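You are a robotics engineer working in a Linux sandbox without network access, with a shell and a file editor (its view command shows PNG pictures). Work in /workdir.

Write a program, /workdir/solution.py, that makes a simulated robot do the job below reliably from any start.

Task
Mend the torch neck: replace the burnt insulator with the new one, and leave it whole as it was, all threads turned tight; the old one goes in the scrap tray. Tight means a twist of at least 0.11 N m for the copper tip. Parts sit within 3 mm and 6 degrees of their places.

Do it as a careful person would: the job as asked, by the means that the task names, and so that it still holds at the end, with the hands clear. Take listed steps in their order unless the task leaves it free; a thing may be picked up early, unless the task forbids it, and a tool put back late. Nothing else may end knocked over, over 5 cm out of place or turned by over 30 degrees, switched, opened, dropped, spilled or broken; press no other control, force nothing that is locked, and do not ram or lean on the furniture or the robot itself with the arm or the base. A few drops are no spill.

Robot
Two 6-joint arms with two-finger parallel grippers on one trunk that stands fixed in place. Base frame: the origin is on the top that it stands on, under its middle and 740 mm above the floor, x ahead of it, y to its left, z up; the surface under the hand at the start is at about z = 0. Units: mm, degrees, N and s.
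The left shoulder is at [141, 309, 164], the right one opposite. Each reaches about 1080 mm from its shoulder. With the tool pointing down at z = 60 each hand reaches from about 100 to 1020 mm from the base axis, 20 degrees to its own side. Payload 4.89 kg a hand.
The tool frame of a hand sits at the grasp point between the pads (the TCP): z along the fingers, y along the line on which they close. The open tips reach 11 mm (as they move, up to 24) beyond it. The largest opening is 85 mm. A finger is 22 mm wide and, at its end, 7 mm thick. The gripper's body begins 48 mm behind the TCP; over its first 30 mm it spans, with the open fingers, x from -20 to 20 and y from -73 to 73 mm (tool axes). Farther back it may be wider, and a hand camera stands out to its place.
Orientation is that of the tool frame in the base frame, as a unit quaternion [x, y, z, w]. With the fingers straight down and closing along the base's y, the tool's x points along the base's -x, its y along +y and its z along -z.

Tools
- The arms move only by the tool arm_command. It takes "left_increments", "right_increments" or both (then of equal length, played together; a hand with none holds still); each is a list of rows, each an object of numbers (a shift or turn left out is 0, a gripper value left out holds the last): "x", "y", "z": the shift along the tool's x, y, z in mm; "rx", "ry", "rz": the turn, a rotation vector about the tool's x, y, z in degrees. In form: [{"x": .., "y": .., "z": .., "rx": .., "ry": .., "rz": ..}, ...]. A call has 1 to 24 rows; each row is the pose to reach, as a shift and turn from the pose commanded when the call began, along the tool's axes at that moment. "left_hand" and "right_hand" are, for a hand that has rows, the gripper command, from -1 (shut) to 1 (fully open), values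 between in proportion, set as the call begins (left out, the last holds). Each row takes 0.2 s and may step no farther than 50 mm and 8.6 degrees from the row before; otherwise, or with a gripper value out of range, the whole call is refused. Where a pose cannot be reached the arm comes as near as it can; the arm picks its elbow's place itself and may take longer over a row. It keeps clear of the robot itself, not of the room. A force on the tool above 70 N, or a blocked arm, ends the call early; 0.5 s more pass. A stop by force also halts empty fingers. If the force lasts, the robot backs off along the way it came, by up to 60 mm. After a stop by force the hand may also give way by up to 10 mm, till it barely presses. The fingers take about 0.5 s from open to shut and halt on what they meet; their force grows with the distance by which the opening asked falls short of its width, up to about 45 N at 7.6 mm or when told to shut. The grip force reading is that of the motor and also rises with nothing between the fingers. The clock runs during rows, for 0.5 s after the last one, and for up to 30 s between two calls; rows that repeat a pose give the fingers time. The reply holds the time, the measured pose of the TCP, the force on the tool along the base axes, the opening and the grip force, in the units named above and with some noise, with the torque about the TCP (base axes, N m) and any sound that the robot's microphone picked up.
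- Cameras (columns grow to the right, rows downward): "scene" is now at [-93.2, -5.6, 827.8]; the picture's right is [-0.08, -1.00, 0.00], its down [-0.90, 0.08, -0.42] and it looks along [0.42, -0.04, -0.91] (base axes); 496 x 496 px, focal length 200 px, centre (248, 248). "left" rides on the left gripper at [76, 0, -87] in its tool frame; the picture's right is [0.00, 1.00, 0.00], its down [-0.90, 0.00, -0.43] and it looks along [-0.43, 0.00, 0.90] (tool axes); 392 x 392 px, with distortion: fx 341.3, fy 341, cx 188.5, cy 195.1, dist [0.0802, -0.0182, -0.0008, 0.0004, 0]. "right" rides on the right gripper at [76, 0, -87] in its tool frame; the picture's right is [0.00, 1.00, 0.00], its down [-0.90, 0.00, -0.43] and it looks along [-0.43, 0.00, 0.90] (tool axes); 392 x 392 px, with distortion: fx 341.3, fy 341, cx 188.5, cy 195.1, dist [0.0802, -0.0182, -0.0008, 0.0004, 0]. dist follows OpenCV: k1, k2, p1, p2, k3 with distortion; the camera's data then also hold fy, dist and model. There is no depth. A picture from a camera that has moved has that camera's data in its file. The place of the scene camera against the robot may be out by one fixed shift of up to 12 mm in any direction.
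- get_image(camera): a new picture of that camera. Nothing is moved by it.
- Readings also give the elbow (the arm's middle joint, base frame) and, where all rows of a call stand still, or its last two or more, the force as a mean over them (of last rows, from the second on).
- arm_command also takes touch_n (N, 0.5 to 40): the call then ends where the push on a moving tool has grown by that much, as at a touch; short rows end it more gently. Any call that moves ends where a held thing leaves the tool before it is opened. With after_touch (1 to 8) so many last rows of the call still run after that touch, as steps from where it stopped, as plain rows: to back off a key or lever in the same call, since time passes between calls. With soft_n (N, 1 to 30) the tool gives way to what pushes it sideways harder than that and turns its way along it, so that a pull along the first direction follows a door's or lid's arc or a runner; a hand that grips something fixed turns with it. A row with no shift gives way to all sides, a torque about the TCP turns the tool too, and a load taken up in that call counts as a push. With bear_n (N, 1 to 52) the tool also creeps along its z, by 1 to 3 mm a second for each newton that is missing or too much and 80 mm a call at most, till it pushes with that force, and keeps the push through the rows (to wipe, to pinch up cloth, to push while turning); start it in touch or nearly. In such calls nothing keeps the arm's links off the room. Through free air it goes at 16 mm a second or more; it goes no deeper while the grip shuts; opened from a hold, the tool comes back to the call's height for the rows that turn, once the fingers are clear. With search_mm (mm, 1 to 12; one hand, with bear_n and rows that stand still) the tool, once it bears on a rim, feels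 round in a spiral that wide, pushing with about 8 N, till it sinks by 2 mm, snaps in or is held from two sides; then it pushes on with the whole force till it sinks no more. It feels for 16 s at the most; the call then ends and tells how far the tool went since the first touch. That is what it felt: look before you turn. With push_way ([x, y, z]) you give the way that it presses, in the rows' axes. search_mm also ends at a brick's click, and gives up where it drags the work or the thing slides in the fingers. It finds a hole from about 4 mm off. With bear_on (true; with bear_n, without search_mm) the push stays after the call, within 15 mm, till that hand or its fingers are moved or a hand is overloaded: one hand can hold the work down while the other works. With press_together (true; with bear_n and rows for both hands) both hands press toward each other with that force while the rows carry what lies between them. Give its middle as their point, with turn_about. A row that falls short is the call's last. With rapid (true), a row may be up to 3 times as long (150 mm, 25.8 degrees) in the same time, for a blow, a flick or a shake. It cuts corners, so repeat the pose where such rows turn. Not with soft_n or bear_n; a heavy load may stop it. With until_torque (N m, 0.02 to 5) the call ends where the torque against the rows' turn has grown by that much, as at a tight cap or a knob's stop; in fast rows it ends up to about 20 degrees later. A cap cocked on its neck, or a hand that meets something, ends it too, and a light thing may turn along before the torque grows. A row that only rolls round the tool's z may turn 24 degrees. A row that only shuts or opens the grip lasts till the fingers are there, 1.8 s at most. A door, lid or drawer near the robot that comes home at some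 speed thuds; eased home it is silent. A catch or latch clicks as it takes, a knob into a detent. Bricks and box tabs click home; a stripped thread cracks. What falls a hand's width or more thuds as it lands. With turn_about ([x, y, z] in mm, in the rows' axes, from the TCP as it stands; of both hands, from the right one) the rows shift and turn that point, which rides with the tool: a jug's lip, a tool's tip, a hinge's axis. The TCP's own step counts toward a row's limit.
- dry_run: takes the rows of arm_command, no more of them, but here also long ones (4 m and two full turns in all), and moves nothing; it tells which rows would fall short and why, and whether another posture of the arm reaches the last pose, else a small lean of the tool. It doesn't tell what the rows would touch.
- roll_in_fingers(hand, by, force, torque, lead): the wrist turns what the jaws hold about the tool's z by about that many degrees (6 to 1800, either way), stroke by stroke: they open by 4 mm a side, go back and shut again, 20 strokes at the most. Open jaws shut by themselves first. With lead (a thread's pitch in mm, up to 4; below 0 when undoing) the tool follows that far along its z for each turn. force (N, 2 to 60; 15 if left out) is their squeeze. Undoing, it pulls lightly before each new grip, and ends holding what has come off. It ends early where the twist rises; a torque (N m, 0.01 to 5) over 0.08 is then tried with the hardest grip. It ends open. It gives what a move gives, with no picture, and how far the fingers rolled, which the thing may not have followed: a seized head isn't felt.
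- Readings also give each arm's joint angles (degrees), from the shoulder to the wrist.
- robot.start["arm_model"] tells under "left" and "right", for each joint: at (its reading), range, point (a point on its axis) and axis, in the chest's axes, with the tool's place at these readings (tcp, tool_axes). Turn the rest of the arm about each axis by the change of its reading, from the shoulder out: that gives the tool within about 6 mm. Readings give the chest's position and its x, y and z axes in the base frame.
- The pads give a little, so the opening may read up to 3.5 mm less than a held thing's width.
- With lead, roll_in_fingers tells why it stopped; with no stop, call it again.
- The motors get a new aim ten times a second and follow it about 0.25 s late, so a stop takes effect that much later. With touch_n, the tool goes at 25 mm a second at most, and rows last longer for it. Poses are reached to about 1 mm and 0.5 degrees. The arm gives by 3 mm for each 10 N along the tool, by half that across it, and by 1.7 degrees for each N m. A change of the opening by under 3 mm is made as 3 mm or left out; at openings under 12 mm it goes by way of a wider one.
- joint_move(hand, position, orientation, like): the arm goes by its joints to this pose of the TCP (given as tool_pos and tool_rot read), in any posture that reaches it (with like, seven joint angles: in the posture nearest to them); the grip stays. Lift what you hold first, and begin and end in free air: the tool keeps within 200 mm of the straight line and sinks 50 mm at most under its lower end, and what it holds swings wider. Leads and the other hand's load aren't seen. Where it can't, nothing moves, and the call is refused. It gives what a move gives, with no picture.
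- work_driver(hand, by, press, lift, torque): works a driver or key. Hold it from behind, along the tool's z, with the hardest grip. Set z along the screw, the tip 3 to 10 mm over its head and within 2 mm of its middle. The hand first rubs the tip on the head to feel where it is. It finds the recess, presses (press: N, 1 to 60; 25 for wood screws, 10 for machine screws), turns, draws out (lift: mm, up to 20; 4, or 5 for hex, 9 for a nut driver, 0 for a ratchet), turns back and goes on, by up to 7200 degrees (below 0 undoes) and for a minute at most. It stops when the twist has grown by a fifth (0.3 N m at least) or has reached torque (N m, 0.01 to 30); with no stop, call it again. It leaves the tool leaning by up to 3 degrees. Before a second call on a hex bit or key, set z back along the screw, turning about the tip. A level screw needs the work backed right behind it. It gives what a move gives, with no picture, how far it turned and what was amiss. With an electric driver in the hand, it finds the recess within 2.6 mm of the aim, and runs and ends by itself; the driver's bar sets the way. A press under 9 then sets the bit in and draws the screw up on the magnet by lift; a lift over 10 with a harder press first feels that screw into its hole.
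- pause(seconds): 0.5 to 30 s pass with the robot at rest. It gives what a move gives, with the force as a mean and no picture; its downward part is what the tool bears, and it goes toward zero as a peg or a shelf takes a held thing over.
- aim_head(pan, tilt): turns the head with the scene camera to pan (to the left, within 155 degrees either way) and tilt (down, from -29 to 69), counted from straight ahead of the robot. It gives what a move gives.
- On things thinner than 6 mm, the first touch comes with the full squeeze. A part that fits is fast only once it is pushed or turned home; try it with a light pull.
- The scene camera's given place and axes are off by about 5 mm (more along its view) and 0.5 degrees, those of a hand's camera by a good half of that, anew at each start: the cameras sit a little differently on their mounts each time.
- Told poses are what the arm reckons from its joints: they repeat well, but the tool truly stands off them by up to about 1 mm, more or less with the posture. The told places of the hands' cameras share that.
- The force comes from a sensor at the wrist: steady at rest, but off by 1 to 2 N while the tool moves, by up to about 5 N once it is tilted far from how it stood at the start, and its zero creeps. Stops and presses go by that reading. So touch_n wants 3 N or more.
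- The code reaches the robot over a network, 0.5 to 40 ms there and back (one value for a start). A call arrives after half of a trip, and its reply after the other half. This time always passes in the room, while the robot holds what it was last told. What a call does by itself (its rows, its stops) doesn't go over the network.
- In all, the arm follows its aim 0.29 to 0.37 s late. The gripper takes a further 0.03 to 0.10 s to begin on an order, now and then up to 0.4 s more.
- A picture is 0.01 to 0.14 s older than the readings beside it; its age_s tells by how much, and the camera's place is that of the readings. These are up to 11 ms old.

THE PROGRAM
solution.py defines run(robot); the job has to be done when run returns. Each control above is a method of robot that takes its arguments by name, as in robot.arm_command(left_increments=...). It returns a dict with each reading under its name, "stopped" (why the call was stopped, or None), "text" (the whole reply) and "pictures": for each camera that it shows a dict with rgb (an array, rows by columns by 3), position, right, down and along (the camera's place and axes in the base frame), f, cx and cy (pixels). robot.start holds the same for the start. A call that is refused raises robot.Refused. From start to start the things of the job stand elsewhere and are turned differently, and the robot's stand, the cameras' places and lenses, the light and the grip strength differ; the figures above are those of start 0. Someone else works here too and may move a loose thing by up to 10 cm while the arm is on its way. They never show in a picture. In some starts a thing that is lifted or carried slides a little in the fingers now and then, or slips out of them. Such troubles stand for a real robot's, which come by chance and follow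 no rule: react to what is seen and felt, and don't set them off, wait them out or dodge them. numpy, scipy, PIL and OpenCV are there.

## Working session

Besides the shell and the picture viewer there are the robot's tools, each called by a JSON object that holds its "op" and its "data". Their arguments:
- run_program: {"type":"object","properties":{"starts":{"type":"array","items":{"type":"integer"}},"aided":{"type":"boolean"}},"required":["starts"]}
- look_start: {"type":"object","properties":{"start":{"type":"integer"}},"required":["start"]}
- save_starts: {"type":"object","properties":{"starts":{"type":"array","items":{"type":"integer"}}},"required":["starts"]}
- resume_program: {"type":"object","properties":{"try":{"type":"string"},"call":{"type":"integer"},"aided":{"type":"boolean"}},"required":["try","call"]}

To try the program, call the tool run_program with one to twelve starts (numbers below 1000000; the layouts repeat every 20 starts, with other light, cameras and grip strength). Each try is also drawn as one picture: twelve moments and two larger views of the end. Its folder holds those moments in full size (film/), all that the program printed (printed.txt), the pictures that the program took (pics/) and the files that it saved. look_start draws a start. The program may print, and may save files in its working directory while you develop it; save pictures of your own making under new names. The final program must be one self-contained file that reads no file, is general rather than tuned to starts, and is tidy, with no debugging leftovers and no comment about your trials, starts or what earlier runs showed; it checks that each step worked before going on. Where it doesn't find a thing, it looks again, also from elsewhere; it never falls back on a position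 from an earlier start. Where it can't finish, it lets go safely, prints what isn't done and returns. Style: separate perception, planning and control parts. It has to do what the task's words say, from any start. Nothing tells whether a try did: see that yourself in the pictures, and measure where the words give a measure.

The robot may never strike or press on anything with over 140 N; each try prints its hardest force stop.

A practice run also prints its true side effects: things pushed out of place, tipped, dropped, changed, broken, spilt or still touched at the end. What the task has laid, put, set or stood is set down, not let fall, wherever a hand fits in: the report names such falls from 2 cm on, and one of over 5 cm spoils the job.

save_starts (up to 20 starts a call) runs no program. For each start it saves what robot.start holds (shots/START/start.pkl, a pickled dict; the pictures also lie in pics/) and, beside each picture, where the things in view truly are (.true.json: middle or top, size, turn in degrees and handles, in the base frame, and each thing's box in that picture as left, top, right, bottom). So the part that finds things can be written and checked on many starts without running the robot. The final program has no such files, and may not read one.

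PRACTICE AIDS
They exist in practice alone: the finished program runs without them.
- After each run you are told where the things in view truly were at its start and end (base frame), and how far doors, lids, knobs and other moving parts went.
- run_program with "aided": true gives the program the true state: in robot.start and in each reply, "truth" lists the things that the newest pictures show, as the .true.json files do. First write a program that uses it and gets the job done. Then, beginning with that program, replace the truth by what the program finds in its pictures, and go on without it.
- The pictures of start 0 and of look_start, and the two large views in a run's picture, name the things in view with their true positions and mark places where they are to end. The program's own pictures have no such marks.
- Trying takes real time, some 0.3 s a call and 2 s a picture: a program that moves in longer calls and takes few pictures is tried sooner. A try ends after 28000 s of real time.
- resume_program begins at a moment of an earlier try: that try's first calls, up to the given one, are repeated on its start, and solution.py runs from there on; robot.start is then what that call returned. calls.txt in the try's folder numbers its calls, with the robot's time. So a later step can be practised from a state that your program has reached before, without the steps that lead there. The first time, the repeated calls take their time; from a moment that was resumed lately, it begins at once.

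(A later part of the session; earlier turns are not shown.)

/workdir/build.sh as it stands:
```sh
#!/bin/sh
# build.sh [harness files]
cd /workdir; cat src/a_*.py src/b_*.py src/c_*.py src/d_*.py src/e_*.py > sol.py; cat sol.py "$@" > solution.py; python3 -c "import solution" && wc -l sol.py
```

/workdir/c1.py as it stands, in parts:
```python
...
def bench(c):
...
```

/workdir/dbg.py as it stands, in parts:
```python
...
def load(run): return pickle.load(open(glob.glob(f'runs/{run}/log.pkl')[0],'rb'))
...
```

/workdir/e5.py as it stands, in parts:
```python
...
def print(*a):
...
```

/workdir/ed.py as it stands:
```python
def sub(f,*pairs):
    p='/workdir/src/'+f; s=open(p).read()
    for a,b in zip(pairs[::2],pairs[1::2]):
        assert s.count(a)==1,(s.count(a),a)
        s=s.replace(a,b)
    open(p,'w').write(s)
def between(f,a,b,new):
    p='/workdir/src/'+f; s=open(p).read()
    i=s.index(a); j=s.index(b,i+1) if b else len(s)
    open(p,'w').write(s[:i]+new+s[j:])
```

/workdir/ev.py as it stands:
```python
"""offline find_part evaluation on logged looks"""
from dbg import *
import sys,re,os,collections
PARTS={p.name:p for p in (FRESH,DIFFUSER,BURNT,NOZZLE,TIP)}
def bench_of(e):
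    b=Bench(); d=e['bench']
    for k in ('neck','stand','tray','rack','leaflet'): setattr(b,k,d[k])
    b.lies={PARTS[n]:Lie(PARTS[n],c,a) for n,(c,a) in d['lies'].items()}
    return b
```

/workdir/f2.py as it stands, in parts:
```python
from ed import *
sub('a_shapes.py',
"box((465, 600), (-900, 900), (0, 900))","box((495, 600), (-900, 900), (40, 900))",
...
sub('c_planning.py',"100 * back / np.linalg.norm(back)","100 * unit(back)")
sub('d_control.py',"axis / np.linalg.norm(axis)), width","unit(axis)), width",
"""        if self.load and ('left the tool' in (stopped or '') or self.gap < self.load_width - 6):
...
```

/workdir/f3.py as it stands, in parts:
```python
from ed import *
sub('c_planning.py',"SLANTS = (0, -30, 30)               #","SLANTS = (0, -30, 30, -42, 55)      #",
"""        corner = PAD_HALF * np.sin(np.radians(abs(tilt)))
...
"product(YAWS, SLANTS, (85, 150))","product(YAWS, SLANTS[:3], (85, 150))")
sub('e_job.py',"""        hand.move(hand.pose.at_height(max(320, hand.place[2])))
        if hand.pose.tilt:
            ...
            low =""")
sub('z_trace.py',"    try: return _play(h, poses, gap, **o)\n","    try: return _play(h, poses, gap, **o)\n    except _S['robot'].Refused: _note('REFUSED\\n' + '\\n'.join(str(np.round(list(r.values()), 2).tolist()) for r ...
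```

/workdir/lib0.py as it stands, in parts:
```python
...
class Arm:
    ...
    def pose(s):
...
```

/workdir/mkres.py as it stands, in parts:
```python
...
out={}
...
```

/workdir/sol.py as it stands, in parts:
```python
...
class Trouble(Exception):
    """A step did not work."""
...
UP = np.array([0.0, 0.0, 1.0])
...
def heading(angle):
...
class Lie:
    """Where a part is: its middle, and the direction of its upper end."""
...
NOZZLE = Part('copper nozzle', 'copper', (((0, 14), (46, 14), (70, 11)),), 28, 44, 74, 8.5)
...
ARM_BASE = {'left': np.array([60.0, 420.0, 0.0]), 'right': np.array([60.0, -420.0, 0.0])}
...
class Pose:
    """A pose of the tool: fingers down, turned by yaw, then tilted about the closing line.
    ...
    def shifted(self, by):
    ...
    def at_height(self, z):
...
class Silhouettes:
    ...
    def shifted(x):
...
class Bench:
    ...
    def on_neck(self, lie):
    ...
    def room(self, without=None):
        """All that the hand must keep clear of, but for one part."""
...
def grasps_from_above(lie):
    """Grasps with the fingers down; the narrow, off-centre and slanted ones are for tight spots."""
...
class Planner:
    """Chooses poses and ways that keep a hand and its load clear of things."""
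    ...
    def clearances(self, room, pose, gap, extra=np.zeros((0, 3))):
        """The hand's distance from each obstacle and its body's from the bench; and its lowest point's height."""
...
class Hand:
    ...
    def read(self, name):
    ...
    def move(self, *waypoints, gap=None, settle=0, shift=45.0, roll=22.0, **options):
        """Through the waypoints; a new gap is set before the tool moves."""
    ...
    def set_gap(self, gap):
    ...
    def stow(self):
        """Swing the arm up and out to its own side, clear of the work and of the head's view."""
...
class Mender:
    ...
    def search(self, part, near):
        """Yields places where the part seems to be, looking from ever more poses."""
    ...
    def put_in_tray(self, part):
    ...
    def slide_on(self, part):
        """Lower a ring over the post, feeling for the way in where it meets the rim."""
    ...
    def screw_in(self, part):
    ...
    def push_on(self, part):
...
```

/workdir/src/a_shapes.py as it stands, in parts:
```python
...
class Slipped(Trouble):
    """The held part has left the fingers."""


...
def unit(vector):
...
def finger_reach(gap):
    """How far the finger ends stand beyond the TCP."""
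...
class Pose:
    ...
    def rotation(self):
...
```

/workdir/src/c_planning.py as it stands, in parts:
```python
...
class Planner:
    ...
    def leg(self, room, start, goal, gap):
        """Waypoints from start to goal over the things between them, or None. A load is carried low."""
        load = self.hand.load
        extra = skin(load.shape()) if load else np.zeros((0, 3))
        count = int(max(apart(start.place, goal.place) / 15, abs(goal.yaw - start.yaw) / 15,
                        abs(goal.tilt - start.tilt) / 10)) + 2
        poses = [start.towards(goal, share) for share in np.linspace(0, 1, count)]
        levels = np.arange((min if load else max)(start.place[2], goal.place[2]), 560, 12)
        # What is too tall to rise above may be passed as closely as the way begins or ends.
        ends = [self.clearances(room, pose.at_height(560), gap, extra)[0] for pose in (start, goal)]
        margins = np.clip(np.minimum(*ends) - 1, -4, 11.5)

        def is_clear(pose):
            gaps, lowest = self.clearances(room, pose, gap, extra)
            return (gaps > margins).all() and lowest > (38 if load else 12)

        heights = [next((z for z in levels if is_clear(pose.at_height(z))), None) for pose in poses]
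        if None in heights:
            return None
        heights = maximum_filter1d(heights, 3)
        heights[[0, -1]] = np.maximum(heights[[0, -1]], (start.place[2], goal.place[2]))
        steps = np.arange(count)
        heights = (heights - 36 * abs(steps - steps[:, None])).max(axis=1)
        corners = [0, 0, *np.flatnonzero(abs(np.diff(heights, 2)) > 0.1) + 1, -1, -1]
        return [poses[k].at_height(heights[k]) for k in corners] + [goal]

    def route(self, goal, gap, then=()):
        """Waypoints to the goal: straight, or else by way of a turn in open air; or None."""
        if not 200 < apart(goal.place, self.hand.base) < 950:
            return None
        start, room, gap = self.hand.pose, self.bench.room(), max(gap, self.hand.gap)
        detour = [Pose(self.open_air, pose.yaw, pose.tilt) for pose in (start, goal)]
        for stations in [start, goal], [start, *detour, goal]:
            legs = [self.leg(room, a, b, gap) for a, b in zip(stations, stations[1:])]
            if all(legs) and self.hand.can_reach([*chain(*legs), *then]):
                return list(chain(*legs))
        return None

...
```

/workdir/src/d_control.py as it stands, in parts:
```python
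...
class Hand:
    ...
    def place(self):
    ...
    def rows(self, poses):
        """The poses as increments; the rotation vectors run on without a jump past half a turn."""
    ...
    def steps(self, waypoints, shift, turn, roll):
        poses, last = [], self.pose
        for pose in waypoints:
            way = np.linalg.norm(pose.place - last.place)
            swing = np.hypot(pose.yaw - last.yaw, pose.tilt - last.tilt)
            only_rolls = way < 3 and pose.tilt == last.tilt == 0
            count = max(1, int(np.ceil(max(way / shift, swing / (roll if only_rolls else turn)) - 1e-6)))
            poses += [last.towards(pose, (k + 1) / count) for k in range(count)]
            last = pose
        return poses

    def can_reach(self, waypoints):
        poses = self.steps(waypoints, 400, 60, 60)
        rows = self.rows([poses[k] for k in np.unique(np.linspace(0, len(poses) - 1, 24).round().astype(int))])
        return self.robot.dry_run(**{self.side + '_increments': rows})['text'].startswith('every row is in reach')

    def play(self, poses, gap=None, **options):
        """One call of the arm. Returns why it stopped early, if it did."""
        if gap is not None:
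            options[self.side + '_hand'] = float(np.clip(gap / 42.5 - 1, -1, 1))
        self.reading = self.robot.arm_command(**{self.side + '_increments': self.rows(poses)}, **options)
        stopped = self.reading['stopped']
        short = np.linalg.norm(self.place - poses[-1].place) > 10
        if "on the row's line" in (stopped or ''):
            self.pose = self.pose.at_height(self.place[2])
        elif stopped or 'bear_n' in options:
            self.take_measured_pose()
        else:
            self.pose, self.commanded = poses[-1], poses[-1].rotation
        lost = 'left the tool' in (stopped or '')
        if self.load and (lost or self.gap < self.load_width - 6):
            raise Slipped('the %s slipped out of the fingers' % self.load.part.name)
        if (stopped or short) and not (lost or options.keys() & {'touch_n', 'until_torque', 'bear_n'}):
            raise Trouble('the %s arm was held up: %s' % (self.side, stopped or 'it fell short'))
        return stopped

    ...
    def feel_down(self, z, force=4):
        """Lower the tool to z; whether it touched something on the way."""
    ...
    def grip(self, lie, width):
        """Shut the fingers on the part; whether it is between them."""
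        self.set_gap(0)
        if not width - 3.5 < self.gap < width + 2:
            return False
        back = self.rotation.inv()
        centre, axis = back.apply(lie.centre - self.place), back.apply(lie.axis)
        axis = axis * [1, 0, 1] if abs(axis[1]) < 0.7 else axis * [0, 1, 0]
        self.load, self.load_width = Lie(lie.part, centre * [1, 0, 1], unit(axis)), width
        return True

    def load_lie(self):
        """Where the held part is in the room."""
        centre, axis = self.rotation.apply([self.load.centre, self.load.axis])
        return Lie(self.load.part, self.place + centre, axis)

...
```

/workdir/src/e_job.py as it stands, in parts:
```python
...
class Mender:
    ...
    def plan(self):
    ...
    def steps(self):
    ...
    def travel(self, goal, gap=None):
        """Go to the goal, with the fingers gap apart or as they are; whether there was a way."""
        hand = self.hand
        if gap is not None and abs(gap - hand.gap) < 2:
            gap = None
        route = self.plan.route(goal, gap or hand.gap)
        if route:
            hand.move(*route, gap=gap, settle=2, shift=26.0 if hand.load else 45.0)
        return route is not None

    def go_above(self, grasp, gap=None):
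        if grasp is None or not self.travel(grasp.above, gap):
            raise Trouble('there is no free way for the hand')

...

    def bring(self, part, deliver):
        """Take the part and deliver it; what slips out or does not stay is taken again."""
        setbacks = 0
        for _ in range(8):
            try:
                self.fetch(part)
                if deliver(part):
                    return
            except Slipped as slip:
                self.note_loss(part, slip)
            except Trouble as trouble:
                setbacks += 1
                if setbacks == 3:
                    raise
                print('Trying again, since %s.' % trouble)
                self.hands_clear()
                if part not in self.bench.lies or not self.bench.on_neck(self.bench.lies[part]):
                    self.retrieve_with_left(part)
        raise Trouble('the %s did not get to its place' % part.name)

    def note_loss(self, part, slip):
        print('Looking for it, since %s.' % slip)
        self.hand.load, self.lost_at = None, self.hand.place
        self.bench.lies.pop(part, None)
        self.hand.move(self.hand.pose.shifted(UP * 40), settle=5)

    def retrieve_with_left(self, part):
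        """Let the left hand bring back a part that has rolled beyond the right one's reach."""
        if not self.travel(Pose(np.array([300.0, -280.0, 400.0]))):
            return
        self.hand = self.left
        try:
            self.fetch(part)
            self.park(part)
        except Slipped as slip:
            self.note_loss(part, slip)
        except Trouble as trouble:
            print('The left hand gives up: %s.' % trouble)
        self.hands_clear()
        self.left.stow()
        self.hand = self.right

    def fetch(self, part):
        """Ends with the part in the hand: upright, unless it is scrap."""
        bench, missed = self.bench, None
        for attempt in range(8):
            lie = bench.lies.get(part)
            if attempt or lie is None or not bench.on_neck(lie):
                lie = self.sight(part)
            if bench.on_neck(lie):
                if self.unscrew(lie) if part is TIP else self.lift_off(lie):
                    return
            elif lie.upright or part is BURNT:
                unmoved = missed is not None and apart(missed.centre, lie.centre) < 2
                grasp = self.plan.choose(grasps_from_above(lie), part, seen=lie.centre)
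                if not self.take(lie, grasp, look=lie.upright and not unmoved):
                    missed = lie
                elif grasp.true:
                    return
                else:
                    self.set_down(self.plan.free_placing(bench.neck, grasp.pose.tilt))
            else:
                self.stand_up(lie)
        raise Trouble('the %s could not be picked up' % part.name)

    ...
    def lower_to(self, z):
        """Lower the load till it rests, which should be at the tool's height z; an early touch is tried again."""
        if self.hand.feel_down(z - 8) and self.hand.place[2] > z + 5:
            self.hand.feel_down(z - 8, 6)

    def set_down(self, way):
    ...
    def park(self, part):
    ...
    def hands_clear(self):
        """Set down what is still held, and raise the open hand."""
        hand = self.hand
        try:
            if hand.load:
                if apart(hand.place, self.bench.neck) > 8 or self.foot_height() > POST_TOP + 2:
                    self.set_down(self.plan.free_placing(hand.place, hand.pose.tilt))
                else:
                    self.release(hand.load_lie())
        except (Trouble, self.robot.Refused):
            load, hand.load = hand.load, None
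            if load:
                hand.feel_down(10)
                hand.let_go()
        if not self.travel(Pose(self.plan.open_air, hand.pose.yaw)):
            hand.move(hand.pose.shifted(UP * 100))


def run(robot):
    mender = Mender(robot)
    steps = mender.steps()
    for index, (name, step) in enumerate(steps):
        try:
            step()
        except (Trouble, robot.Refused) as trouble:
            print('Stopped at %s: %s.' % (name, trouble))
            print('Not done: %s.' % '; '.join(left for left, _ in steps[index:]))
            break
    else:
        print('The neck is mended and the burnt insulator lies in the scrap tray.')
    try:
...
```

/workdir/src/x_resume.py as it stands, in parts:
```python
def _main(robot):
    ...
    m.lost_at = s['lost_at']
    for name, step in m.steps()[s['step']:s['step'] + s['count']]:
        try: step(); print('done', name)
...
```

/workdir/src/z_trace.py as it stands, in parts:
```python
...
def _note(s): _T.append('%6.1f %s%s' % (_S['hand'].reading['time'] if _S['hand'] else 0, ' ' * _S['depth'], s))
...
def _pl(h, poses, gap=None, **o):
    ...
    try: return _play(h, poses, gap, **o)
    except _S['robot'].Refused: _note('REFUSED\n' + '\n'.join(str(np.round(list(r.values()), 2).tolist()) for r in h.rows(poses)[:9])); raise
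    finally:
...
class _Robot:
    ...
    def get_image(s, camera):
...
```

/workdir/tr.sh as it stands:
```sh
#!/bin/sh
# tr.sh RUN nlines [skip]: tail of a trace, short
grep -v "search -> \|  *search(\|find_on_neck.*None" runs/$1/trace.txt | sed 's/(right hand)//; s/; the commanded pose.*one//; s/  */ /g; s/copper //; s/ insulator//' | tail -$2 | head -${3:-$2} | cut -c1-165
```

{"op": "resume_program", "data": {"try": "027_start21", "call": 301, "aided": true}}

```text
start 21: the program ran to its end; ended at 402 s after 2 calls; force stops 0; side effects: none; picture: runs/032_start21/film.png
truly, at the start (base frame, mm): new insulator middle [206.0, -66.0, 8.0], turned -64.0 degrees; copper nozzle middle [205.0, 45.0, 109.0], turned -90.0 degrees; neck scrap top [237.0, -216.0, 4.0], turned 91.0 degrees; leaflet middle [510.0, 147.0, 133.0], turned -99.0 degrees; ball valve lever middle [426.0, -399.0, 48.0], turned to 0.0 degrees (shut 90.0, open 0.0); ball valve middle [420.0, -385.0, 22.0], turned -65.0 degrees; scrap tray middle [237.0, -216.0, 14.0], turned 91.0 degrees
truly, at the end (base frame, mm): new insulator middle [205.0, 45.0, 82.0], turned -71.0 degrees; copper tip middle [210.0, 160.0, 20.0], turned -146.0 degrees; copper nozzle middle [300.0, 101.0, 35.0], turned -34.0 degrees; burnt insulator middle [239.0, -216.0, 12.0], turned -60.0 degrees; neck scrap top [237.0, -216.0, 4.0], turned 91.0 degrees; scrap tray middle [237.0, -216.0, 14.0], turned 91.0 degrees; leaflet middle [510.0, 147.0, 133.0], turned -99.0 degrees
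truly, parts that move: ball valve lever turns from 90 (shut) to 0 (open) degrees: 0 at the start, 0 to 0 on the way, 0 at the end
CRASH ~~~~~~~~~^^
Refused: row 5 steps farther than a row can; nothing moved

real 1 sim 402
```

```bash
cd /workdir && head -14 runs/032_start21/trace.txt | cut -c1-150
```

```text
 401.6 bring(gas diffuser)
 401.6  sight(gas diffuser)
 401.6   REFUSED
[0.0, 0.0, 0.0, -0.11, 0.01, 0.0]
[-0.01, -0.06, -31.95, -0.11, 0.01, 0.0]
[-0.02, -0.13, -63.9, -0.11, 0.01, 0.0]
[-0.02, -0.13, -63.9, -0.11, 0.01, 0.0]
[-1.79, 0.97, -63.9, -0.11, -0.0, -14.95]
[-1.79, 0.97, -63.9, -0.11, -0.0, -14.95]
[-1.79, 0.97, -63.9, -0.11, -0.0, -14.95]
[-1.79, 0.97, -63.9, -0.11, -0.0, -14.95]
[-1.79, 0.97, -63.9, -0.11, -0.0, -14.95]
Traceback (most recent call last):
  File "solution.py", line 1661, in run
```

```bash
cd /workdir && cat > f4.py <<'E'
from ed import *
sub('d_control.py',"only_rolls = way < 3 and","only_rolls = way < 0.005 * swing and",
"""        return self.robot.dry_run(**{self.side + '_increments': rows})['text'].startswith('every row is in reach')
""","""        try:
            return self.robot.dry_run(**{self.side + '_increments': rows})['text'].startswith('every row is in reach')
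        except self.robot.Refused:
            return False
""",
"""        self.reading = self.robot.arm_command(**{self.side + '_increments': self.rows(poses)}, **options)
""","""        try:
            self.reading = self.robot.arm_command(**{self.side + '_increments': self.rows(poses)}, **options)
        except self.robot.Refused as refusal:
            raise Trouble('a move was refused: %s' % refusal) from refusal
""")
sub('e_job.py',"except (Trouble, self.robot.Refused):","except Trouble:",
"""    except (Trouble, robot.Refused) as trouble:
        print('The hand""","""    except Trouble as trouble:
        print('The hand""")
sub('z_trace.py',"except _S['robot'].Refused: _note('REFUSED","except Slipped: raise\n    except Trouble: _note('REFUSED")
E
python3 f4.py; ./build.sh src/z_trace.py src/x_resume.py
```

```text
1599 sol.py
```

{"op": "resume_program", "data": {"try": "027_start21", "call": 301, "aided": true}}

```text
start 21: the program ran to its end; ended at 432 s after 25 calls; force stops 0; side effects: none; picture: runs/033_start21/film.png
truly, at the start (base frame, mm): new insulator middle [206.0, -66.0, 8.0], turned -64.0 degrees; copper nozzle middle [205.0, 45.0, 109.0], turned -90.0 degrees; neck scrap top [237.0, -216.0, 4.0], turned 91.0 degrees; leaflet middle [510.0, 147.0, 133.0], turned -99.0 degrees; ball valve lever middle [426.0, -399.0, 48.0], turned to 0.0 degrees (shut 90.0, open 0.0); ball valve middle [420.0, -385.0, 22.0], turned -65.0 degrees; scrap tray middle [237.0, -216.0, 14.0], turned 91.0 degrees
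truly, at the end (base frame, mm): new insulator middle [205.0, 45.0, 82.0], turned -71.0 degrees; gas diffuser middle [205.0, 45.0, 99.0], turned -42.0 degrees; copper tip middle [210.0, 160.0, 20.0], turned -146.0 degrees; copper nozzle middle [300.0, 101.0, 35.0], turned -34.0 degrees; burnt insulator middle [239.0, -216.0, 12.0], turned -60.0 degrees; neck scrap top [237.0, -216.0, 4.0], turned 91.0 degrees; scrap tray middle [237.0, -216.0, 14.0], turned 91.0 degrees; leaflet middle [510.0, 147.0, 133.0], turned -99.0 degrees; ball valve lever middle [426.0, -399.0, 48.0], turned to 0.0 degrees (shut 90.0, open 0.0); ball valve middle [420.0, -385.0, 22.0], turned -65.0 degrees
truly, parts that move: ball valve lever turns from 90 (shut) to 0 (open) degrees: 0 at the start, 0 to 0 on the way, 0 at the end
done fitting the diffuser
real 32 sim 432
```

{"op": "resume_program", "data": {"try": "027_start25", "call": 256, "aided": true}}

```text
start 25: the program ran to its end; ended at 507 s after 117 calls; force stops 0; side effects: none; picture: runs/034_start25/film.png
truly, at the start (base frame, mm): new insulator middle [230.0, 75.0, 8.0], turned -44.0 degrees; copper nozzle middle [305.0, 145.0, 109.0], turned -90.0 degrees; neck scrap top [360.0, -103.0, 4.0], turned -103.0 degrees; leaflet middle [569.0, 406.0, 133.0], turned -106.0 degrees; ball valve lever middle [526.0, -299.0, 48.0], turned to 0.0 degrees (shut 90.0, open 0.0); ball valve middle [520.0, -285.0, 22.0], turned -65.0 degrees; scrap tray middle [360.0, -103.0, 14.0], turned -103.0 degrees
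truly, at the end (base frame, mm): copper nozzle middle [770.0, -266.0, 14.0], turned -38.0 degrees; burnt insulator middle [358.0, -103.0, 12.0], turned -106.0 degrees; neck scrap top [360.0, -103.0, 4.0], turned -103.0 degrees; ball valve lever middle [526.0, -299.0, 48.0], turned to 0.0 degrees (shut 90.0, open 0.0); ball valve middle [520.0, -285.0, 22.0], turned -65.0 degrees; scrap tray middle [360.0, -103.0, 14.0], turned -103.0 degrees
truly, parts that move: ball valve lever turns from 90 (shut) to 0 (open) degrees: 0 at the start, 0 to 0 on the way, 0 at the end
Trying again, since there is no free way for the hand.
The left hand gives up: there is no free way for the hand.
FAILED pushing the nozzle on the left arm was held up: it fell short
CRASH , in play
    raise Trouble('the %s arm was held up: %s' % (self.side, stopped or 'it fell short'))
<run_path>.Trouble: the left arm was held up: it fell short

real 115 sim 507
```

```bash
cd /workdir && ./tr.sh 034_start25 400 | grep -v "None $\|File\|^  *[a-z~^]\|^\[" | tail -22| cut -c1-150; cat > t9.py <<'E'
from ev import *
l=load('034_start25'); b=bench_of(l[15])
class H: base=ARM_BASE['right']; load=None; pose=Pose(np.array([716,-212,144.]),-45,-30); gap=85
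pl=Planner(b,H); lie=Lie(NOZZLE,np.array([770.4,-266.2,13.4]),heading(52)); room=b.room(NOZZLE); print(b.stand)
r=[]
for g in grasps_from_above(lie):
    gaps=np.min([pl.clearances(room,g.pose.shifted(UP*z),g.gap)[0] for z in (0,30)],axis=0); r.append((round(gaps.min(),1),int(gaps.argmin()),len(gaps),g.pose.yaw,g.pose.tilt,g.gap,g.cost))
for x in sorted(r)[::-1][:10]: print(x)
E
python3 t9.py
```

```text
 456.3 hands_clear()
 461.7 retrieve_with_left(nozzle)
 465.0 sight(nozzle)
 476.1 look #14 <[604.6 250. 380. ] y0 t0>
 480.6 look #15 <[184.6 -20. 380. ] y0 t0>
 484.2 look #16 <[394.6 250. 380. ] y0 t0>
 488.7 look #17 <[ 474.6 -100. 380. ] y90 t0>
 495.9 look #18 <[684.6 60. 380. ] y-90 t0>
 495.9 find_part(nozzle) -> <nozzle [ 764.9 -262.9 14. ] lying 53 slope 0> err [-5.1 3.1 0. ] tilt 90 yaw -38.0
 500.7 look #19 <[ 711.9 -209.8 143.9] y-45 t-30>
 504.5 look #20 <[ 692.5 -282.3 143.9] y15 t-30>
 504.5 find_part(nozzle,([ 764.9 -262.9 14. ],130)) -> <nozzle [ 771.3 -269.7 12.3] lying 51 slope -1> err [ 1.3 -3.7 -1.7] tilt 90 yaw -38.0
 504.5 sight -> <nozzle [ 771.3 -269.7 12.3] lying 51 slope -1> 
 504.5 stand_up(<nozzle [ 771.3 -269.7 12.3] lying 51 slope -1>)
 504.5 take(<nozzle [ 771.3 -269.7 12.3] lying 51 slope -1>,None)
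 504.5 hands_clear()
 506.1 REFUSED
 506.1 hands_clear()
 507.1 REFUSED
Traceback (most recent call last):
<run_path>.Trouble: the left arm was held up: it fell short

[304.65 145.01   0.  ]
(np.float64(7.1), 11, 33, -128.0, 55, 37, 900)
(np.float64(4.8), 11, 33, 52.0, -42, 37, 770)
(np.float64(2.8), 11, 33, -128.0, 55, 37, 620)
(np.float64(0.5), 11, 33, 52.0, -42, 37, 490)
(np.float64(-0.7), 11, 33, -128.0, 55, 48, 550)
(np.float64(-1.5), 11, 33, -128.0, 55, 37, 900)
(np.float64(-1.6), 11, 33, -38.0, -42, 79, 770)
(np.float64(-2.6), 11, 33, -38.0, -30, 79, 650)
(np.float64(-3.2), 11, 33, 52.0, -42, 48, 420)
(np.float64(-3.8), 11, 33, 52.0, -42, 37, 770)
```

```bash
cd /workdir && cat > f5.py <<'E'
from ed import *
sub('c_planning.py',"self.hand.base) < 950","self.hand.base) < 880",
"start, room, gap = self.hand.pose, self.bench.room(), max(gap, self.hand.gap)","start, room = self.hand.pose, self.bench.room()")
sub('z_trace.py',"    except Slipped: raise\n    except Trouble: _note('REFUSED\\n' + '\\n'.join(str(np.round(list(r.values()), 2).tolist()) for r in h.rows(poses)[:9])); raise\n","    except Trouble as t: _note('TROUBLE %s' % t); raise\n")
E
python3 f5.py; ./build.sh src/z_trace.py src/x_resume.py
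```

```text
1599 sol.py
```

{"op": "resume_program", "data": {"try": "027_start25", "call": 256, "aided": true}}

```text
start 25: the program ran to its end; ended at 523 s after 62 calls; force stops 0; side effects: none; picture: runs/035_start25/film.png
truly, at the start (base frame, mm): new insulator middle [230.0, 75.0, 8.0], turned -44.0 degrees; copper nozzle middle [305.0, 145.0, 109.0], turned -90.0 degrees; neck scrap top [360.0, -103.0, 4.0], turned -103.0 degrees; leaflet middle [569.0, 406.0, 133.0], turned -106.0 degrees; ball valve lever middle [526.0, -299.0, 48.0], turned to 0.0 degrees (shut 90.0, open 0.0); ball valve middle [520.0, -285.0, 22.0], turned -65.0 degrees; scrap tray middle [360.0, -103.0, 14.0], turned -103.0 degrees
truly, at the end (base frame, mm): copper nozzle middle [770.0, -267.0, 14.0], turned -39.0 degrees; neck scrap top [360.0, -103.0, 4.0], turned -103.0 degrees; ball valve lever middle [526.0, -299.0, 48.0], turned to 0.0 degrees (shut 90.0, open 0.0); ball valve middle [520.0, -285.0, 22.0], turned -65.0 degrees
truly, parts that move: ball valve lever turns from 90 (shut) to 0 (open) degrees: 0 at the start, 0 to 0 on the way, 0 at the end
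Trying again, since there is no room to stand the copper nozzle up.
Trying again, since the copper nozzle was not found within reach.
FAILED pushing the nozzle on the copper nozzle was not found within reach
real 456 sim 524
```

```bash
cd /workdir && ./tr.sh 035_start25 400 | grep -v "None $\|File\|^  *[a-z~^]\|^\[\|^stopped" | sed -n '14,60p'| cut -c1-150
```

```text
 443.4 look #10 <[264.6 170. 380. ] y90 t0>
 447.9 look #11 <[604.6 -20. 380. ] y0 t0>
 447.9 find_part(nozzle) -> <nozzle [ 769.4 -266.2 14. ] lying 53 slope 0> err [-0.6 -0.2 -0. ] tilt 90 yaw -38.0
 453.0 look #12 <[ 726.9 -266.2 87.6] y0 t-30>
 456.7 look #13 <[ 716.3 -213.2 143.9] y-45 t-30>
 456.7 find_part(nozzle,([ 769.4 -266.2 14. ],130)) -> <nozzle [ 770.5 -266.6 12.9] lying 51 slope -0> err [ 0.5 -0.6 -1.1] tilt 90 yaw -38.0
 456.7 sight -> <nozzle [ 770.5 -266.6 12.9] lying 51 slope -0> 
 456.7 stand_up(<nozzle [ 770.5 -266.6 12.9] lying 51 slope -0>)
 456.7 take(<nozzle [ 770.5 -266.6 12.9] lying 51 slope -0>,G<[ 762.8 -276.2 26.5] y51 t-42> w28 g37)
 465.0 feel_down(26.51,5) -> False at [ 761.4 -277.6 25.9] F [1.4 0.3 0.5] Tz 0.03 gap 37.3 gf 0
 468.2 grip(<nozzle [ 770.5 -266.6 12.9] lying 51 slope -0>,28) -> True at [ 762.9 -275.6 26. ] F [0. 0. 1.] Tz 0.08 gap 27.3 gf 47
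 468.2 take -> True 
 468.2 hands_clear()
 499.1 !! stopped in row 2 : the force on the tool changed by as much as was asked; the commanded pose now lies on the row's line, as far along as the
 499.1 feel_down(10) -> True at [ 762.8 -275.6 26. ] F [1.3 0.5 1.1] Tz 0.08 gap 27.3 gf 47
 501.6 retrieve_with_left(nozzle)
 501.6 sight(nozzle)
 501.6 hands_clear()
 512.8 retrieve_with_left(nozzle)
 512.8 sight(nozzle)
 512.8 hands_clear()
```

```bash
cd /workdir && cat > f6.py <<'E'
from ed import *
sub('c_planning.py',"""        ends = [self.clearances(room, pose.at_height(560), gap, extra)[0] for pose in (start, goal)]
        margins = np.clip(np.minimum(*ends) - 1, -4, 11.5)
""","""        first, last = (self.clearances(room, pose.at_height(560), gap, extra)[0] for pose in (start, goal))
        margins = np.minimum(first - 1, np.clip(last - 1, -4, 11.5))
""",
"start, room = self.hand.pose, self.bench.room()","start, room, gap = self.hand.pose, self.bench.room(), min(gap, self.hand.gap)")
between('e_job.py',"        hand = self.hand\n        if gap is not None and abs","    def go_above","""        hand = self.hand
        gap = gap or hand.gap
        route = self.plan.route(goal, gap)
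        if route:
            hand.move(*route, gap=gap if gap < hand.gap - 2 else None, settle=2, shift=26.0 if hand.load else 45.0)
            if gap > hand.gap + 2 and not hand.load:
                hand.set_gap(gap)
        return route is not None

""")
E
python3 f6.py; ./build.sh src/z_trace.py src/x_resume.py
```

```text
1600 sol.py
```

{"op": "resume_program", "data": {"try": "027_start25", "call": 256, "aided": true}}

```text
start 25: the program ran to its end; ended at 467 s after 60 calls; force stops 0; side effects: none; picture: runs/036_start25/film.png
truly, at the start (base frame, mm): new insulator middle [230.0, 75.0, 8.0], turned -44.0 degrees; copper nozzle middle [305.0, 145.0, 109.0], turned -90.0 degrees; neck scrap top [360.0, -103.0, 4.0], turned -103.0 degrees; leaflet middle [569.0, 406.0, 133.0], turned -106.0 degrees; ball valve lever middle [526.0, -299.0, 48.0], turned to 0.0 degrees (shut 90.0, open 0.0); ball valve middle [520.0, -285.0, 22.0], turned -65.0 degrees; scrap tray middle [360.0, -103.0, 14.0], turned -103.0 degrees
truly, at the end (base frame, mm): copper nozzle middle [305.0, 145.0, 109.0], turned 25.0 degrees; burnt insulator middle [358.0, -103.0, 12.0], turned -106.0 degrees; neck scrap top [360.0, -103.0, 4.0], turned -103.0 degrees; scrap tray middle [360.0, -103.0, 14.0], turned -103.0 degrees; ball valve lever middle [526.0, -299.0, 48.0], turned to 0.0 degrees (shut 90.0, open 0.0); ball valve middle [520.0, -285.0, 22.0], turned -65.0 degrees
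truly, parts that move: ball valve lever turns from 90 (shut) to 0 (open) degrees: 0 at the start, 0 to 0 on the way, 0 at the end
done pushing the nozzle on
real 92 sim 467
```

```bash
cd /workdir && ./tr.sh 036_start25 400 | grep -v "None $\|File\|^  *[a-z~^]\|^\[\|^stopped" | sed -n '22,70p'| cut -c1-150
```

```text
 431.6 look #4 <[225.2 25.1 116. ] y-30 t0>
 431.6 find_by_bore(<nozzle [225.2 25.1 35. ] up>,10) -> <nozzle [224.6 25.3 35. ] up> err [-0.4 0.3 0. ] tilt 0 yaw 25.0
 431.6 sight -> <nozzle [224.6 25.3 35. ] up> 
 431.6 take(<nozzle [224.6 25.3 35. ] up>,G<[224.6 25.3 44. ] y-30 t0> w28 g48)
 438.2 feel_down(44.00,5) -> False at [224.2 24.4 44. ] F [ 0.7 -0.2 -0.6] Tz -0.02 gap 48.1 gf 0
 440.3 look #5 <[225.4 25.7 44. ] y-30 t0>
 440.3 find_by_bore(<nozzle [224.6 25.3 35. ] up>,5) -> <nozzle [224.6 25.1 35. ] up> err [-0.4 0.1 0. ] tilt 0 yaw 25.0
 440.3 find_again(<nozzle [224.6 25.3 35. ] up>) -> <nozzle [224.6 25.1 35. ] up> err [-0.4 0.1 0. ] tilt 0 yaw 25.0
 442.1 grip(<nozzle [224.6 25.3 35. ] up>,28) -> True at [224.7 25.8 44.2] F [-0.3 0.3 -0.7] Tz -0.02 gap 28.1 gf 47
 442.1 take -> True 
 442.1 push_on(nozzle)
 452.3 feel_down(112.20,5) -> True at [304.4 145.3 137.2] F [ 0.3 0.5 -4.7] Tz -0.03 gap 28.1 gf 46
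 455.4 !! the right tool went since the first touch: [0.0, 0.2, -6.7] | stopped in row 2 : it sank and bears again, or is held from two sides <[304.3 
 455.4 feel_for_hole() -> None at [304.3 145.4 131.1] F [0.6 0.3 0. ] Tz -0.02 gap 28.1 gf 47
 457.3 !! heard: snap <[304.3 145.4 116.5] y-30 t0> Tz 0.06
 457.3 feel_down(102.20,22) -> True at [304.3 145.5 116.5] F [ 0.9 0.6 -3.3] Tz 0.06 gap 28.1 gf 47
 460.5 resists_tug() -> True at [304.3 145.4 116.5] F [ 0.3 -0.4 -7.3] Tz 0.01 gap 28.1 gf 46
 463.4 look #6 <[304.3 145.4 190. ] y-30 t0>
 463.4 mouth_height([304.6 145. ]) -> 144.25 
 463.4 push_on -> True 
 463.4 hands_clear()
```

```bash
cd /workdir && ./tr.sh 036_start25 400 | grep -v "File\|^  *[a-z~^]\|^\[\|^stopped" | sed -n '1,26p'| cut -c1-150
```

```text
 388.1 bring(nozzle)
 388.1 sight(nozzle)
 393.8 !! heard: thud <[305.8 145.5 250. ] y0 t0> Tz -0.03
 393.8 look #0 <[305.8 145.5 250. ] y0 t0>
 393.8 find_part(nozzle) -> <nozzle [210.8 97. 35. ] up> err [19.8 -1. 21. ] tilt 90 yaw -111.0
 398.2 look #1 <[210.8 97. 116. ] y0 t0>
 398.2 find_part(nozzle,([210.8 97. 35. ],130)) -> <nozzle [179.4 68.7 14. ] lying -21 slope 0> err [-0.6 -0.3 0. ] tilt 90 yaw 69.0
 402.2 look #2 <[179.4 68.7 99. ] y0 t0>
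 405.3 look #3 <[179.4 68.7 99. ] y-105 t0>
 405.3 find_part(nozzle,([179.4 68.7 14. ],130)) -> <nozzle [179.5 68.6 13.1] lying -21 slope -0> err [-0.5 -0.4 -0.9] tilt 90 yaw 69.0
 405.3 sight -> <nozzle [179.5 68.6 13.1] lying -21 slope -0> 
 405.3 stand_up(<nozzle [179.5 68.6 13.1] lying -21 slope -0>)
 405.3 take(<nozzle [179.5 68.6 14. ] lying -21 slope 0>,G<[189.3 64.8 27.4] y-21 t55> w28 g48)
 412.9 feel_down(27.41,5) -> False at [188.8 64.7 27.6] F [3. 1.5 2.1] Tz 0.29 gap 48.3 gf 0
 416.1 grip(<nozzle [179.5 68.6 14. ] lying -21 slope 0>,28) -> True at [190.1 64.7 27.6] F [2.4 2. 2.6] Tz 0.30 gap 28.1 gf 46
 416.1 take -> True 
 416.1 free_placing([179.5 68.6 13.1],-35) -> G<[213.2 31.8 46.3] y-30 t-35> w28 g48 
 416.1 set_down(G<[213.2 31.8 46.3] y-30 t-35> w28 g48)
 425.3 !! stopped in row 6 : the force on the tool changed by as much as was asked; the commanded pose now lies on the row's line, as far along as the
 425.3 feel_down(38.30) -> True at [213.5 32. 46.1] F [-0.7 -0.5 -1.6] Tz 0.06 gap 28.1 gf 47
 427.8 sight(nozzle)
 431.6 look #4 <[225.2 25.1 116. ] y-30 t0>
 431.6 find_by_bore(<nozzle [225.2 25.1 35. ] up>,10) -> <nozzle [224.6 25.3 35. ] up> err [-0.4 0.3 0. ] tilt 0 yaw 25.0
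 431.6 sight -> <nozzle [224.6 25.3 35. ] up> 
 431.6 take(<nozzle [224.6 25.3 35. ] up>,G<[224.6 25.3 44. ] y-30 t0> w28 g48)
 438.2 feel_down(44.00,5) -> False at [224.2 24.4 44. ] F [ 0.7 -0.2 -0.6] Tz -0.02 gap 48.1 gf 0
```

```bash
cd /workdir && cat > solution.py <<'E'
import cv2
def run(robot):
    print(robot.start['text'][:900])
    g=robot.get_image(camera='right'); cv2.imwrite('a.png',g['pictures']['right']['rgb'][...,::-1])
    print([t for t in g['truth'] if 'nozzle' in t['name']])
E
sed -n '250,257p' runs/027_start25/calls.txt
```

```text
250 380.6 s arm_command
251 380.6 s get_image
252 381.9 s arm_command
253 382.1 s dry_run
254 382.3 s dry_run
255 386.2 s arm_command
256 388.1 s arm_command
257 388.1 s dry_run
```

{"op": "resume_program", "data": {"try": "027_start25", "call": 255, "aided": true}}

```text
start 25: the program ran to its end; ended at 386 s after 1 calls; force stops 0; side effects: neck nozzle is still touched; picture: runs/037_start25/film.png
truly, at the start (base frame, mm): new insulator middle [230.0, 75.0, 8.0], turned -44.0 degrees; copper nozzle middle [305.0, 145.0, 109.0], turned -90.0 degrees; neck scrap top [360.0, -103.0, 4.0], turned -103.0 degrees; leaflet middle [569.0, 406.0, 133.0], turned -106.0 degrees; ball valve lever middle [526.0, -299.0, 48.0], turned to 0.0 degrees (shut 90.0, open 0.0); ball valve middle [520.0, -285.0, 22.0], turned -65.0 degrees; scrap tray middle [360.0, -103.0, 14.0], turned -103.0 degrees
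truly, at the end (base frame, mm): copper nozzle middle [305.0, 130.0, 148.0], turned -101.0 degrees; neck scrap top [360.0, -103.0, 4.0], turned -103.0 degrees; scrap tray middle [360.0, -103.0, 14.0], turned -103.0 degrees; leaflet middle [569.0, 406.0, 133.0], turned -106.0 degrees
truly, parts that move: ball valve lever turns from 90 (shut) to 0 (open) degrees: 0 at the start, 0 to 0 on the way, 0 at the end
time: 386.2
left_tool_pos: [-19.9, 872.8, 539.8]
left_tool_rot: [-0.5, 0.866, -0.001, 0.002]
left_force: [0.3, 0.4, 0.9]
left_mean force: [0.17, 0.54, 0.91]
left_wrist_torque: [-0.05, 0.03, -0.01]
left_finger_gap: 85.3
left_gripper_force: 0.0
left_joint angles: [-117.1, -0.1, 0.0, 60.6, 60.3, 89.8, -57.1]
left_elbow: [66.8, 422.0, 589.1]
right_tool_pos: [305.1, 144.8, 200.7]
right_tool_rot: [0.713, -0.702, 0.004, 0.003]
right_force: [0.5, -3.5, 0.0]
right_mean force: [0.55, -3.49, 0.1]
right_wrist_torque: [-0.2, 0.03, -0.03]
right_finger_gap: 20.8
right_gripper_force: 47.2
right_joint angles: [54.2, 18.0, 0.0, 90.5, 108.1, 90.4, -36.7]
right_elbow: [131.0, -309.0, 568.1]
right joints allow a turn about the tool's z of: [210.0, -130.0]
chest position: [-0.1, 0.0, 164.0]
chest axes: [[1.0, 0.0, 0.0], [0.0, 1.0, 0.0], [0.0, 0.0, 1.0]]
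head pan, tilt: [0.1, 68.8]
[{'name': 'copper nozzle', 'centre': [305.0, 130.0, 148.0], 'size': [28.0, 28.0, 70.0], 'yaw': -101.0, 'tilt': 25, 'foot_top_z': [109.0, 186.0]}]
```

View /workdir/runs/037_start25/a.png

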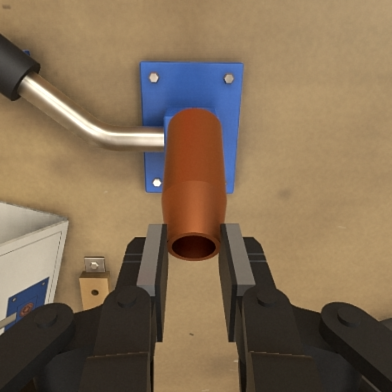

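```bash
cd /workdir && cat > t10.py <<'E'
import re,glob,collections
num=r'[-\d.]+'
for f in sorted(glob.glob('runs/0[12]*/trace.txt')):
    L=open(f).read().split('\n'); part=None; exp=None; out=[]
    for i,x in enumerate(L):
        m=re.search(r'grip\(<(\w+) .*-> True.*gap (%s)'%num,x)
        if m: part,g0=m.group(1),float(m.group(2))
        m=re.search(r'set_down\(G<\[ *(%s) +(%s) +(%s) *\] y\S+ t(\S+)>'%(num,num,num),x)
        if m: exp=float(m.group(3)); kind='set'+('T' if m.group(4) not in('0','-0') else '')
        if 'slide_on(' in x: exp=100 if 'new' in x else 116; kind='slide'
        if 'screw_in(' in x: exp=141; kind='screw'
        if 'push_on(' in x: exp=138.5; kind='push'
        if 'put_in_tray(' in x: exp=30; kind='tray'
        m=re.search(r'feel_down\(.*-> (\w+) at \[ *(%s) +(%s) +(%s) *\].*gap (%s)'%(num,num,num,num),x)
        if m and exp is not None:
            d=float(m.group(4))-exp; dg=float(m.group(5))-g0
            if abs(d)>2.5 or abs(dg)>0.8: out.append('%s %s %+.0f g%+.1f'%(part,kind,d,dg))
            exp=None
        if 'DROP ' in x: exp=None
        if 'left the tool' in x and '!!' in x: out.append('LEFT '+part+' '+re.search(r'<\[.*?\]',x).group(0)); exp=None
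        elif 'slipped out' in x and 'PRINT' in x and 'left the tool' not in L[i-1]: out.append('GAP '+part); exp=None
    if out: print(f[5:16],'; '.join(out))
E
python3 t10.py
```

```text
017_start2/ LEFT tip <[341.4 267.4 157. ]
019_start14 insulator slide +8 g+0.0
022_start1/ insulator slide +23 g+0.0
022_start12 insulator slide +3 g+0.0; insulator slide +4 g+0.0; diffuser slide +13 g+0.0
022_start13 insulator slide +18 g+0.0
022_start15 insulator slide +4 g+0.0; insulator slide +4 g+0.0; insulator slide +4 g+0.0; insulator slide +5 g+0.0
022_start18 insulator slide +5 g+0.0; insulator slide +4 g+0.0; insulator slide +5 g+0.0; insulator slide +6 g+0.0
022_start19 insulator slide +33 g+0.0; diffuser slide +17 g+0.0
023_start1/ insulator slide +33 g+0.0
023_start15 LEFT tip <[343.5 121.8 157. ]; insulator slide +34 g+0.0
023_start18 insulator slide +34 g+0.0; LEFT nozzle <[254.9 202.4 197.8]
023_start3/ insulator slide +33 g+0.0
023_start4/ insulator slide +22 g+0.0; diffuser slide +17 g+0.0
023_start6/ LEFT diffuser <[224.4 205.1  41.1]
023_start7/ insulator slide +33 g+0.0
024_start23 LEFT tip <[325.2 247.4 143.9]; diffuser slide +16 g+0.0
024_start25 LEFT tip <[339.1 213.2 156.9]
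024_start28 insulator slide +34 g+0.0; nozzle push -3 g+0.0
026_start20 diffuser slide +12 g+0.0
026_start21 insulator slide +4 g+0.0
026_start22 nozzle push +6 g+0.0
027_start21 nozzle set -8 g+0.0
027_start25 insulator slide +4 g+0.0; GAP nozzle
027_start26 GAP tip; LEFT tip <[239.6 -80.   86.6]
027_start28 insulator slide +30 g+0.0; diffuser slide +13 g+0.0
027_start29 insulator slide +32 g+0.0; diffuser slide +9 g-0.5
028_start27 nozzle setT +15 g+0.0
```

```bash
cd /workdir && cat > f7.py <<'E'
from ed import *
sub('d_control.py',"self.gap < self.load_width - 6):\n            raise Slipped('the %s slipped out of the fingers'","self.gap < self.load_width - 2):\n            raise Slipped('the %s slipped'",
"unit(axis)), width","unit(axis)), self.gap",
"""    def load_lie(self):""","""    def check_hold(self, part):
        \"\"\"After a slip: rise, and count the part as hanging by its end if the fingers have caught it again.\"\"\"
        self.load = None
        self.move(self.pose.shifted(UP * 45), settle=2, touch_n=10)
        if self.gap > 4:
            down = self.rotation.inv().apply(-UP)
            centre = UP * finger_reach(self.gap) + down * (part.length / 2 - 3)
            self.load, self.load_width = Lie(part, centre, -down), self.gap

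    def load_lie(self):""")
sub('a_shapes.py','"""The held part has left the fingers."""','"""The held part has left the fingers, or nearly."""')
sub('e_job.py',"""        self.hand.load, self.lost_at = None, self.hand.place
        self.bench.lies.pop(part, None)
        self.hand.move(self.hand.pose.shifted(UP * 40), settle=5)
""","""        self.lost_at = self.hand.place
        self.bench.lies.pop(part, None)
        self.hand.check_hold(part)
        if self.hand.load:
            self.hands_clear()
""","print('Looking for it, since %s.' % slip)","print('Taking it anew, since %s.' % slip)",
"""        if self.hand.feel_down(z - 8) and self.hand.place[2] > z + 5:
            self.hand.feel_down(z - 8, 6)
""","""        if self.hand.feel_down(z - 50) and self.hand.place[2] > z + 5:
            self.hand.feel_down(z - 50, 6)
""")
sub('x_resume.py',"    for name, step in m.steps()","    if m.right.gap > 4 and m.right.read('gripper_force') > 20: m.note_loss(NOZZLE, 'test')\n    for name, step in m.steps()")
E
python3 f7.py; python3 mkres.py 027_start25:386.2; ./build.sh src/z_trace.py src/x_resume.py
```

```text
027_start25 call 255 step 8 ['burnt insulator', 'new insulator', 'gas diffuser', 'copper tip']
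1611 sol.py
```

{"op": "resume_program", "data": {"try": "027_start25", "call": 255, "aided": true}}

```text
start 25: the program ran to its end; ended at 502 s after 90 calls; force stops 0; side effects: none; picture: runs/038_start25/film.png
truly, at the start (base frame, mm): new insulator middle [230.0, 75.0, 8.0], turned -44.0 degrees; copper nozzle middle [305.0, 145.0, 109.0], turned -90.0 degrees; neck scrap top [360.0, -103.0, 4.0], turned -103.0 degrees; leaflet middle [569.0, 406.0, 133.0], turned -106.0 degrees; ball valve lever middle [526.0, -299.0, 48.0], turned to 0.0 degrees (shut 90.0, open 0.0); ball valve middle [520.0, -285.0, 22.0], turned -65.0 degrees; scrap tray middle [360.0, -103.0, 14.0], turned -103.0 degrees
truly, at the end (base frame, mm): copper nozzle middle [305.0, 145.0, 109.0], turned 166.0 degrees; burnt insulator middle [358.0, -103.0, 12.0], turned -106.0 degrees; neck scrap top [360.0, -103.0, 4.0], turned -103.0 degrees; scrap tray middle [360.0, -103.0, 14.0], turned -103.0 degrees; ball valve lever middle [526.0, -299.0, 48.0], turned to 0.0 degrees (shut 90.0, open 0.0); ball valve middle [520.0, -285.0, 22.0], turned -65.0 degrees
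truly, parts that move: ball valve lever turns from 90 (shut) to 0 (open) degrees: 0 at the start, 0 to 0 on the way, 0 at the end
Taking it anew, since test.
done pushing the nozzle on
real 130 sim 502
```

```bash
cd /workdir && ./tr.sh 038_start25 400 | grep -v "File\|^  *[a-z~^]\|^\[\|^stopped" | sed -n '1,16p'| cut -c1-150
```

```text
 389.1 hands_clear()
 389.1 free_placing([304.3 144.4 245. ],0.00) -> G<[300. 40.2 90.9] y90 t0> w21 g41 
 389.1 set_down(G<[300. 40.2 90.9] y90 t0> w21 g41)
 395.9 !! stopped in row 5 : the force on the tool changed by as much as was asked; the commanded pose now lies on the row's line, as far along as the
 395.9 feel_down(40.88) -> True at [300.4 40.7 90.5] F [0.7 0.8 0.2] Tz -0.01 gap 20.8 gf 47
 401.7 bring(nozzle)
 401.7 sight(nozzle)
 407.0 look #0 <[300.4 41.1 116. ] y90 t0>
 407.0 find_part(nozzle,([300.4 41.1 35. ],130)) -> <nozzle [298.1 36.2 14. ] lying 104 slope 0> err [0.1 0.2 0. ] tilt 90 yaw -166.0
 410.7 look #1 <[298.1 36.2 99. ] y90 t0>
 413.8 look #2 <[298.1 36.2 99. ] y-15 t0>
 413.8 find_part(nozzle,([298.1 36.2 14. ],130)) -> <nozzle [298.1 36. 12.8] lying 105 slope 2> err [ 0.1 0. -1.2] tilt 90 yaw -166.0
 413.8 sight -> <nozzle [298.1 36. 12.8] lying 105 slope 2> 
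 413.8 stand_up(<nozzle [298.1 36. 12.8] lying 105 slope 2>)
 413.8 take(<nozzle [298.1 36. 12.8] lying 105 slope 2>,G<[298.1 36. 31.2] y105 t0> w28 g48)
 420.3 feel_down(31.20,5) -> False at [297.5 37.5 31.2] F [0.5 0. 0. ] Tz -0.02 gap 48.1 gf 0
```

```bash
cd /workdir && cat > f8.py <<'E'
from ed import *
between('e_job.py','    def bring(self','    def fetch(self','''    def bring(self, part, deliver):
        """Take the part and deliver it; what slips or does not stay is taken again."""
        setback, failures = None, 0
        for _ in range(10):
            try:
                if setback:
                    self.recover(part, setback)
                    setback = None
                self.fetch(part)
                if deliver(part):
                    return
            except Trouble as trouble:
                setback = trouble
                failures += not isinstance(trouble, Slipped)
                if failures == 3:
                    raise
        raise Trouble('the %s did not get to its place' % part.name)

    def recover(self, part, setback):
        print('Trying again, since %s.' % setback)
        if isinstance(setback, Slipped):
            self.note_slip(part)
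        else:
            self.hands_clear()
            if part not in self.bench.lies or not self.bench.on_neck(self.bench.lies[part]):
                self.retrieve_with_left(part)

    def note_slip(self, part):
        self.lost_at = self.hand.place
        self.bench.lies.pop(part, None)
        self.hand.check_hold(part)
        if self.hand.load:
            self.hands_clear()

    def retrieve_with_left(self, part):
        """Let the left hand bring back a part that has rolled beyond the right one's reach."""
        if not self.travel(Pose(np.array([300.0, -280.0, 400.0]))):
            return
        self.hand = self.left
        try:
            self.fetch(part)
            self.park(part)
        except Slipped:
            self.note_slip(part)
        except Trouble as trouble:
            print('The left hand gives up, since %s.' % trouble)
        finally:
            self.hands_clear()
            self.left.stow()
            self.hand = self.right

''')
sub('x_resume.py',"m.note_loss(NOZZLE, 'test')","m.note_slip(NOZZLE)")
E
python3 f8.py; python3 - <<'E'
import pickle,numpy as np
d=pickle.load(open('/workdir/resume.pkl','rb'))
for s in d.values(): s['lost_at']=np.array([700,-266,0.])
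pickle.dump(d,open('/workdir/resume.pkl','wb'))
E
./build.sh src/z_trace.py src/x_resume.py; grep " 447.9 " runs/035_start25/calls.txt
```

```text
1618 sol.py
297 447.9 s arm_command
298 447.9 s get_image
```

{"op": "resume_program", "data": {"try": "035_start25", "call": 297, "aided": true}}

```text
start 25: the program ran to its end; ended at 628 s after 152 calls; force stops 0; side effects: none; picture: runs/039_start25/film.png
truly, at the start (base frame, mm): new insulator middle [230.0, 75.0, 8.0], turned -44.0 degrees; copper nozzle middle [305.0, 145.0, 109.0], turned -90.0 degrees; neck scrap top [360.0, -103.0, 4.0], turned -103.0 degrees; leaflet middle [569.0, 406.0, 133.0], turned -106.0 degrees; ball valve lever middle [526.0, -299.0, 48.0], turned to 0.0 degrees (shut 90.0, open 0.0); ball valve middle [520.0, -285.0, 22.0], turned -65.0 degrees; scrap tray middle [360.0, -103.0, 14.0], turned -103.0 degrees
truly, at the end (base frame, mm): copper nozzle middle [305.0, 145.0, 109.0], turned -132.0 degrees; burnt insulator middle [358.0, -103.0, 12.0], turned -106.0 degrees; neck scrap top [360.0, -103.0, 4.0], turned -103.0 degrees; scrap tray middle [360.0, -103.0, 14.0], turned -103.0 degrees; ball valve lever middle [526.0, -299.0, 48.0], turned to 0.0 degrees (shut 90.0, open 0.0); ball valve middle [520.0, -285.0, 22.0], turned -65.0 degrees
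truly, parts that move: ball valve lever turns from 90 (shut) to 0 (open) degrees: 0 at the start, 0 to 0 on the way, 0 at the end
Trying again, since the copper nozzle slipped.
done pushing the nozzle on
real 222 sim 628
```

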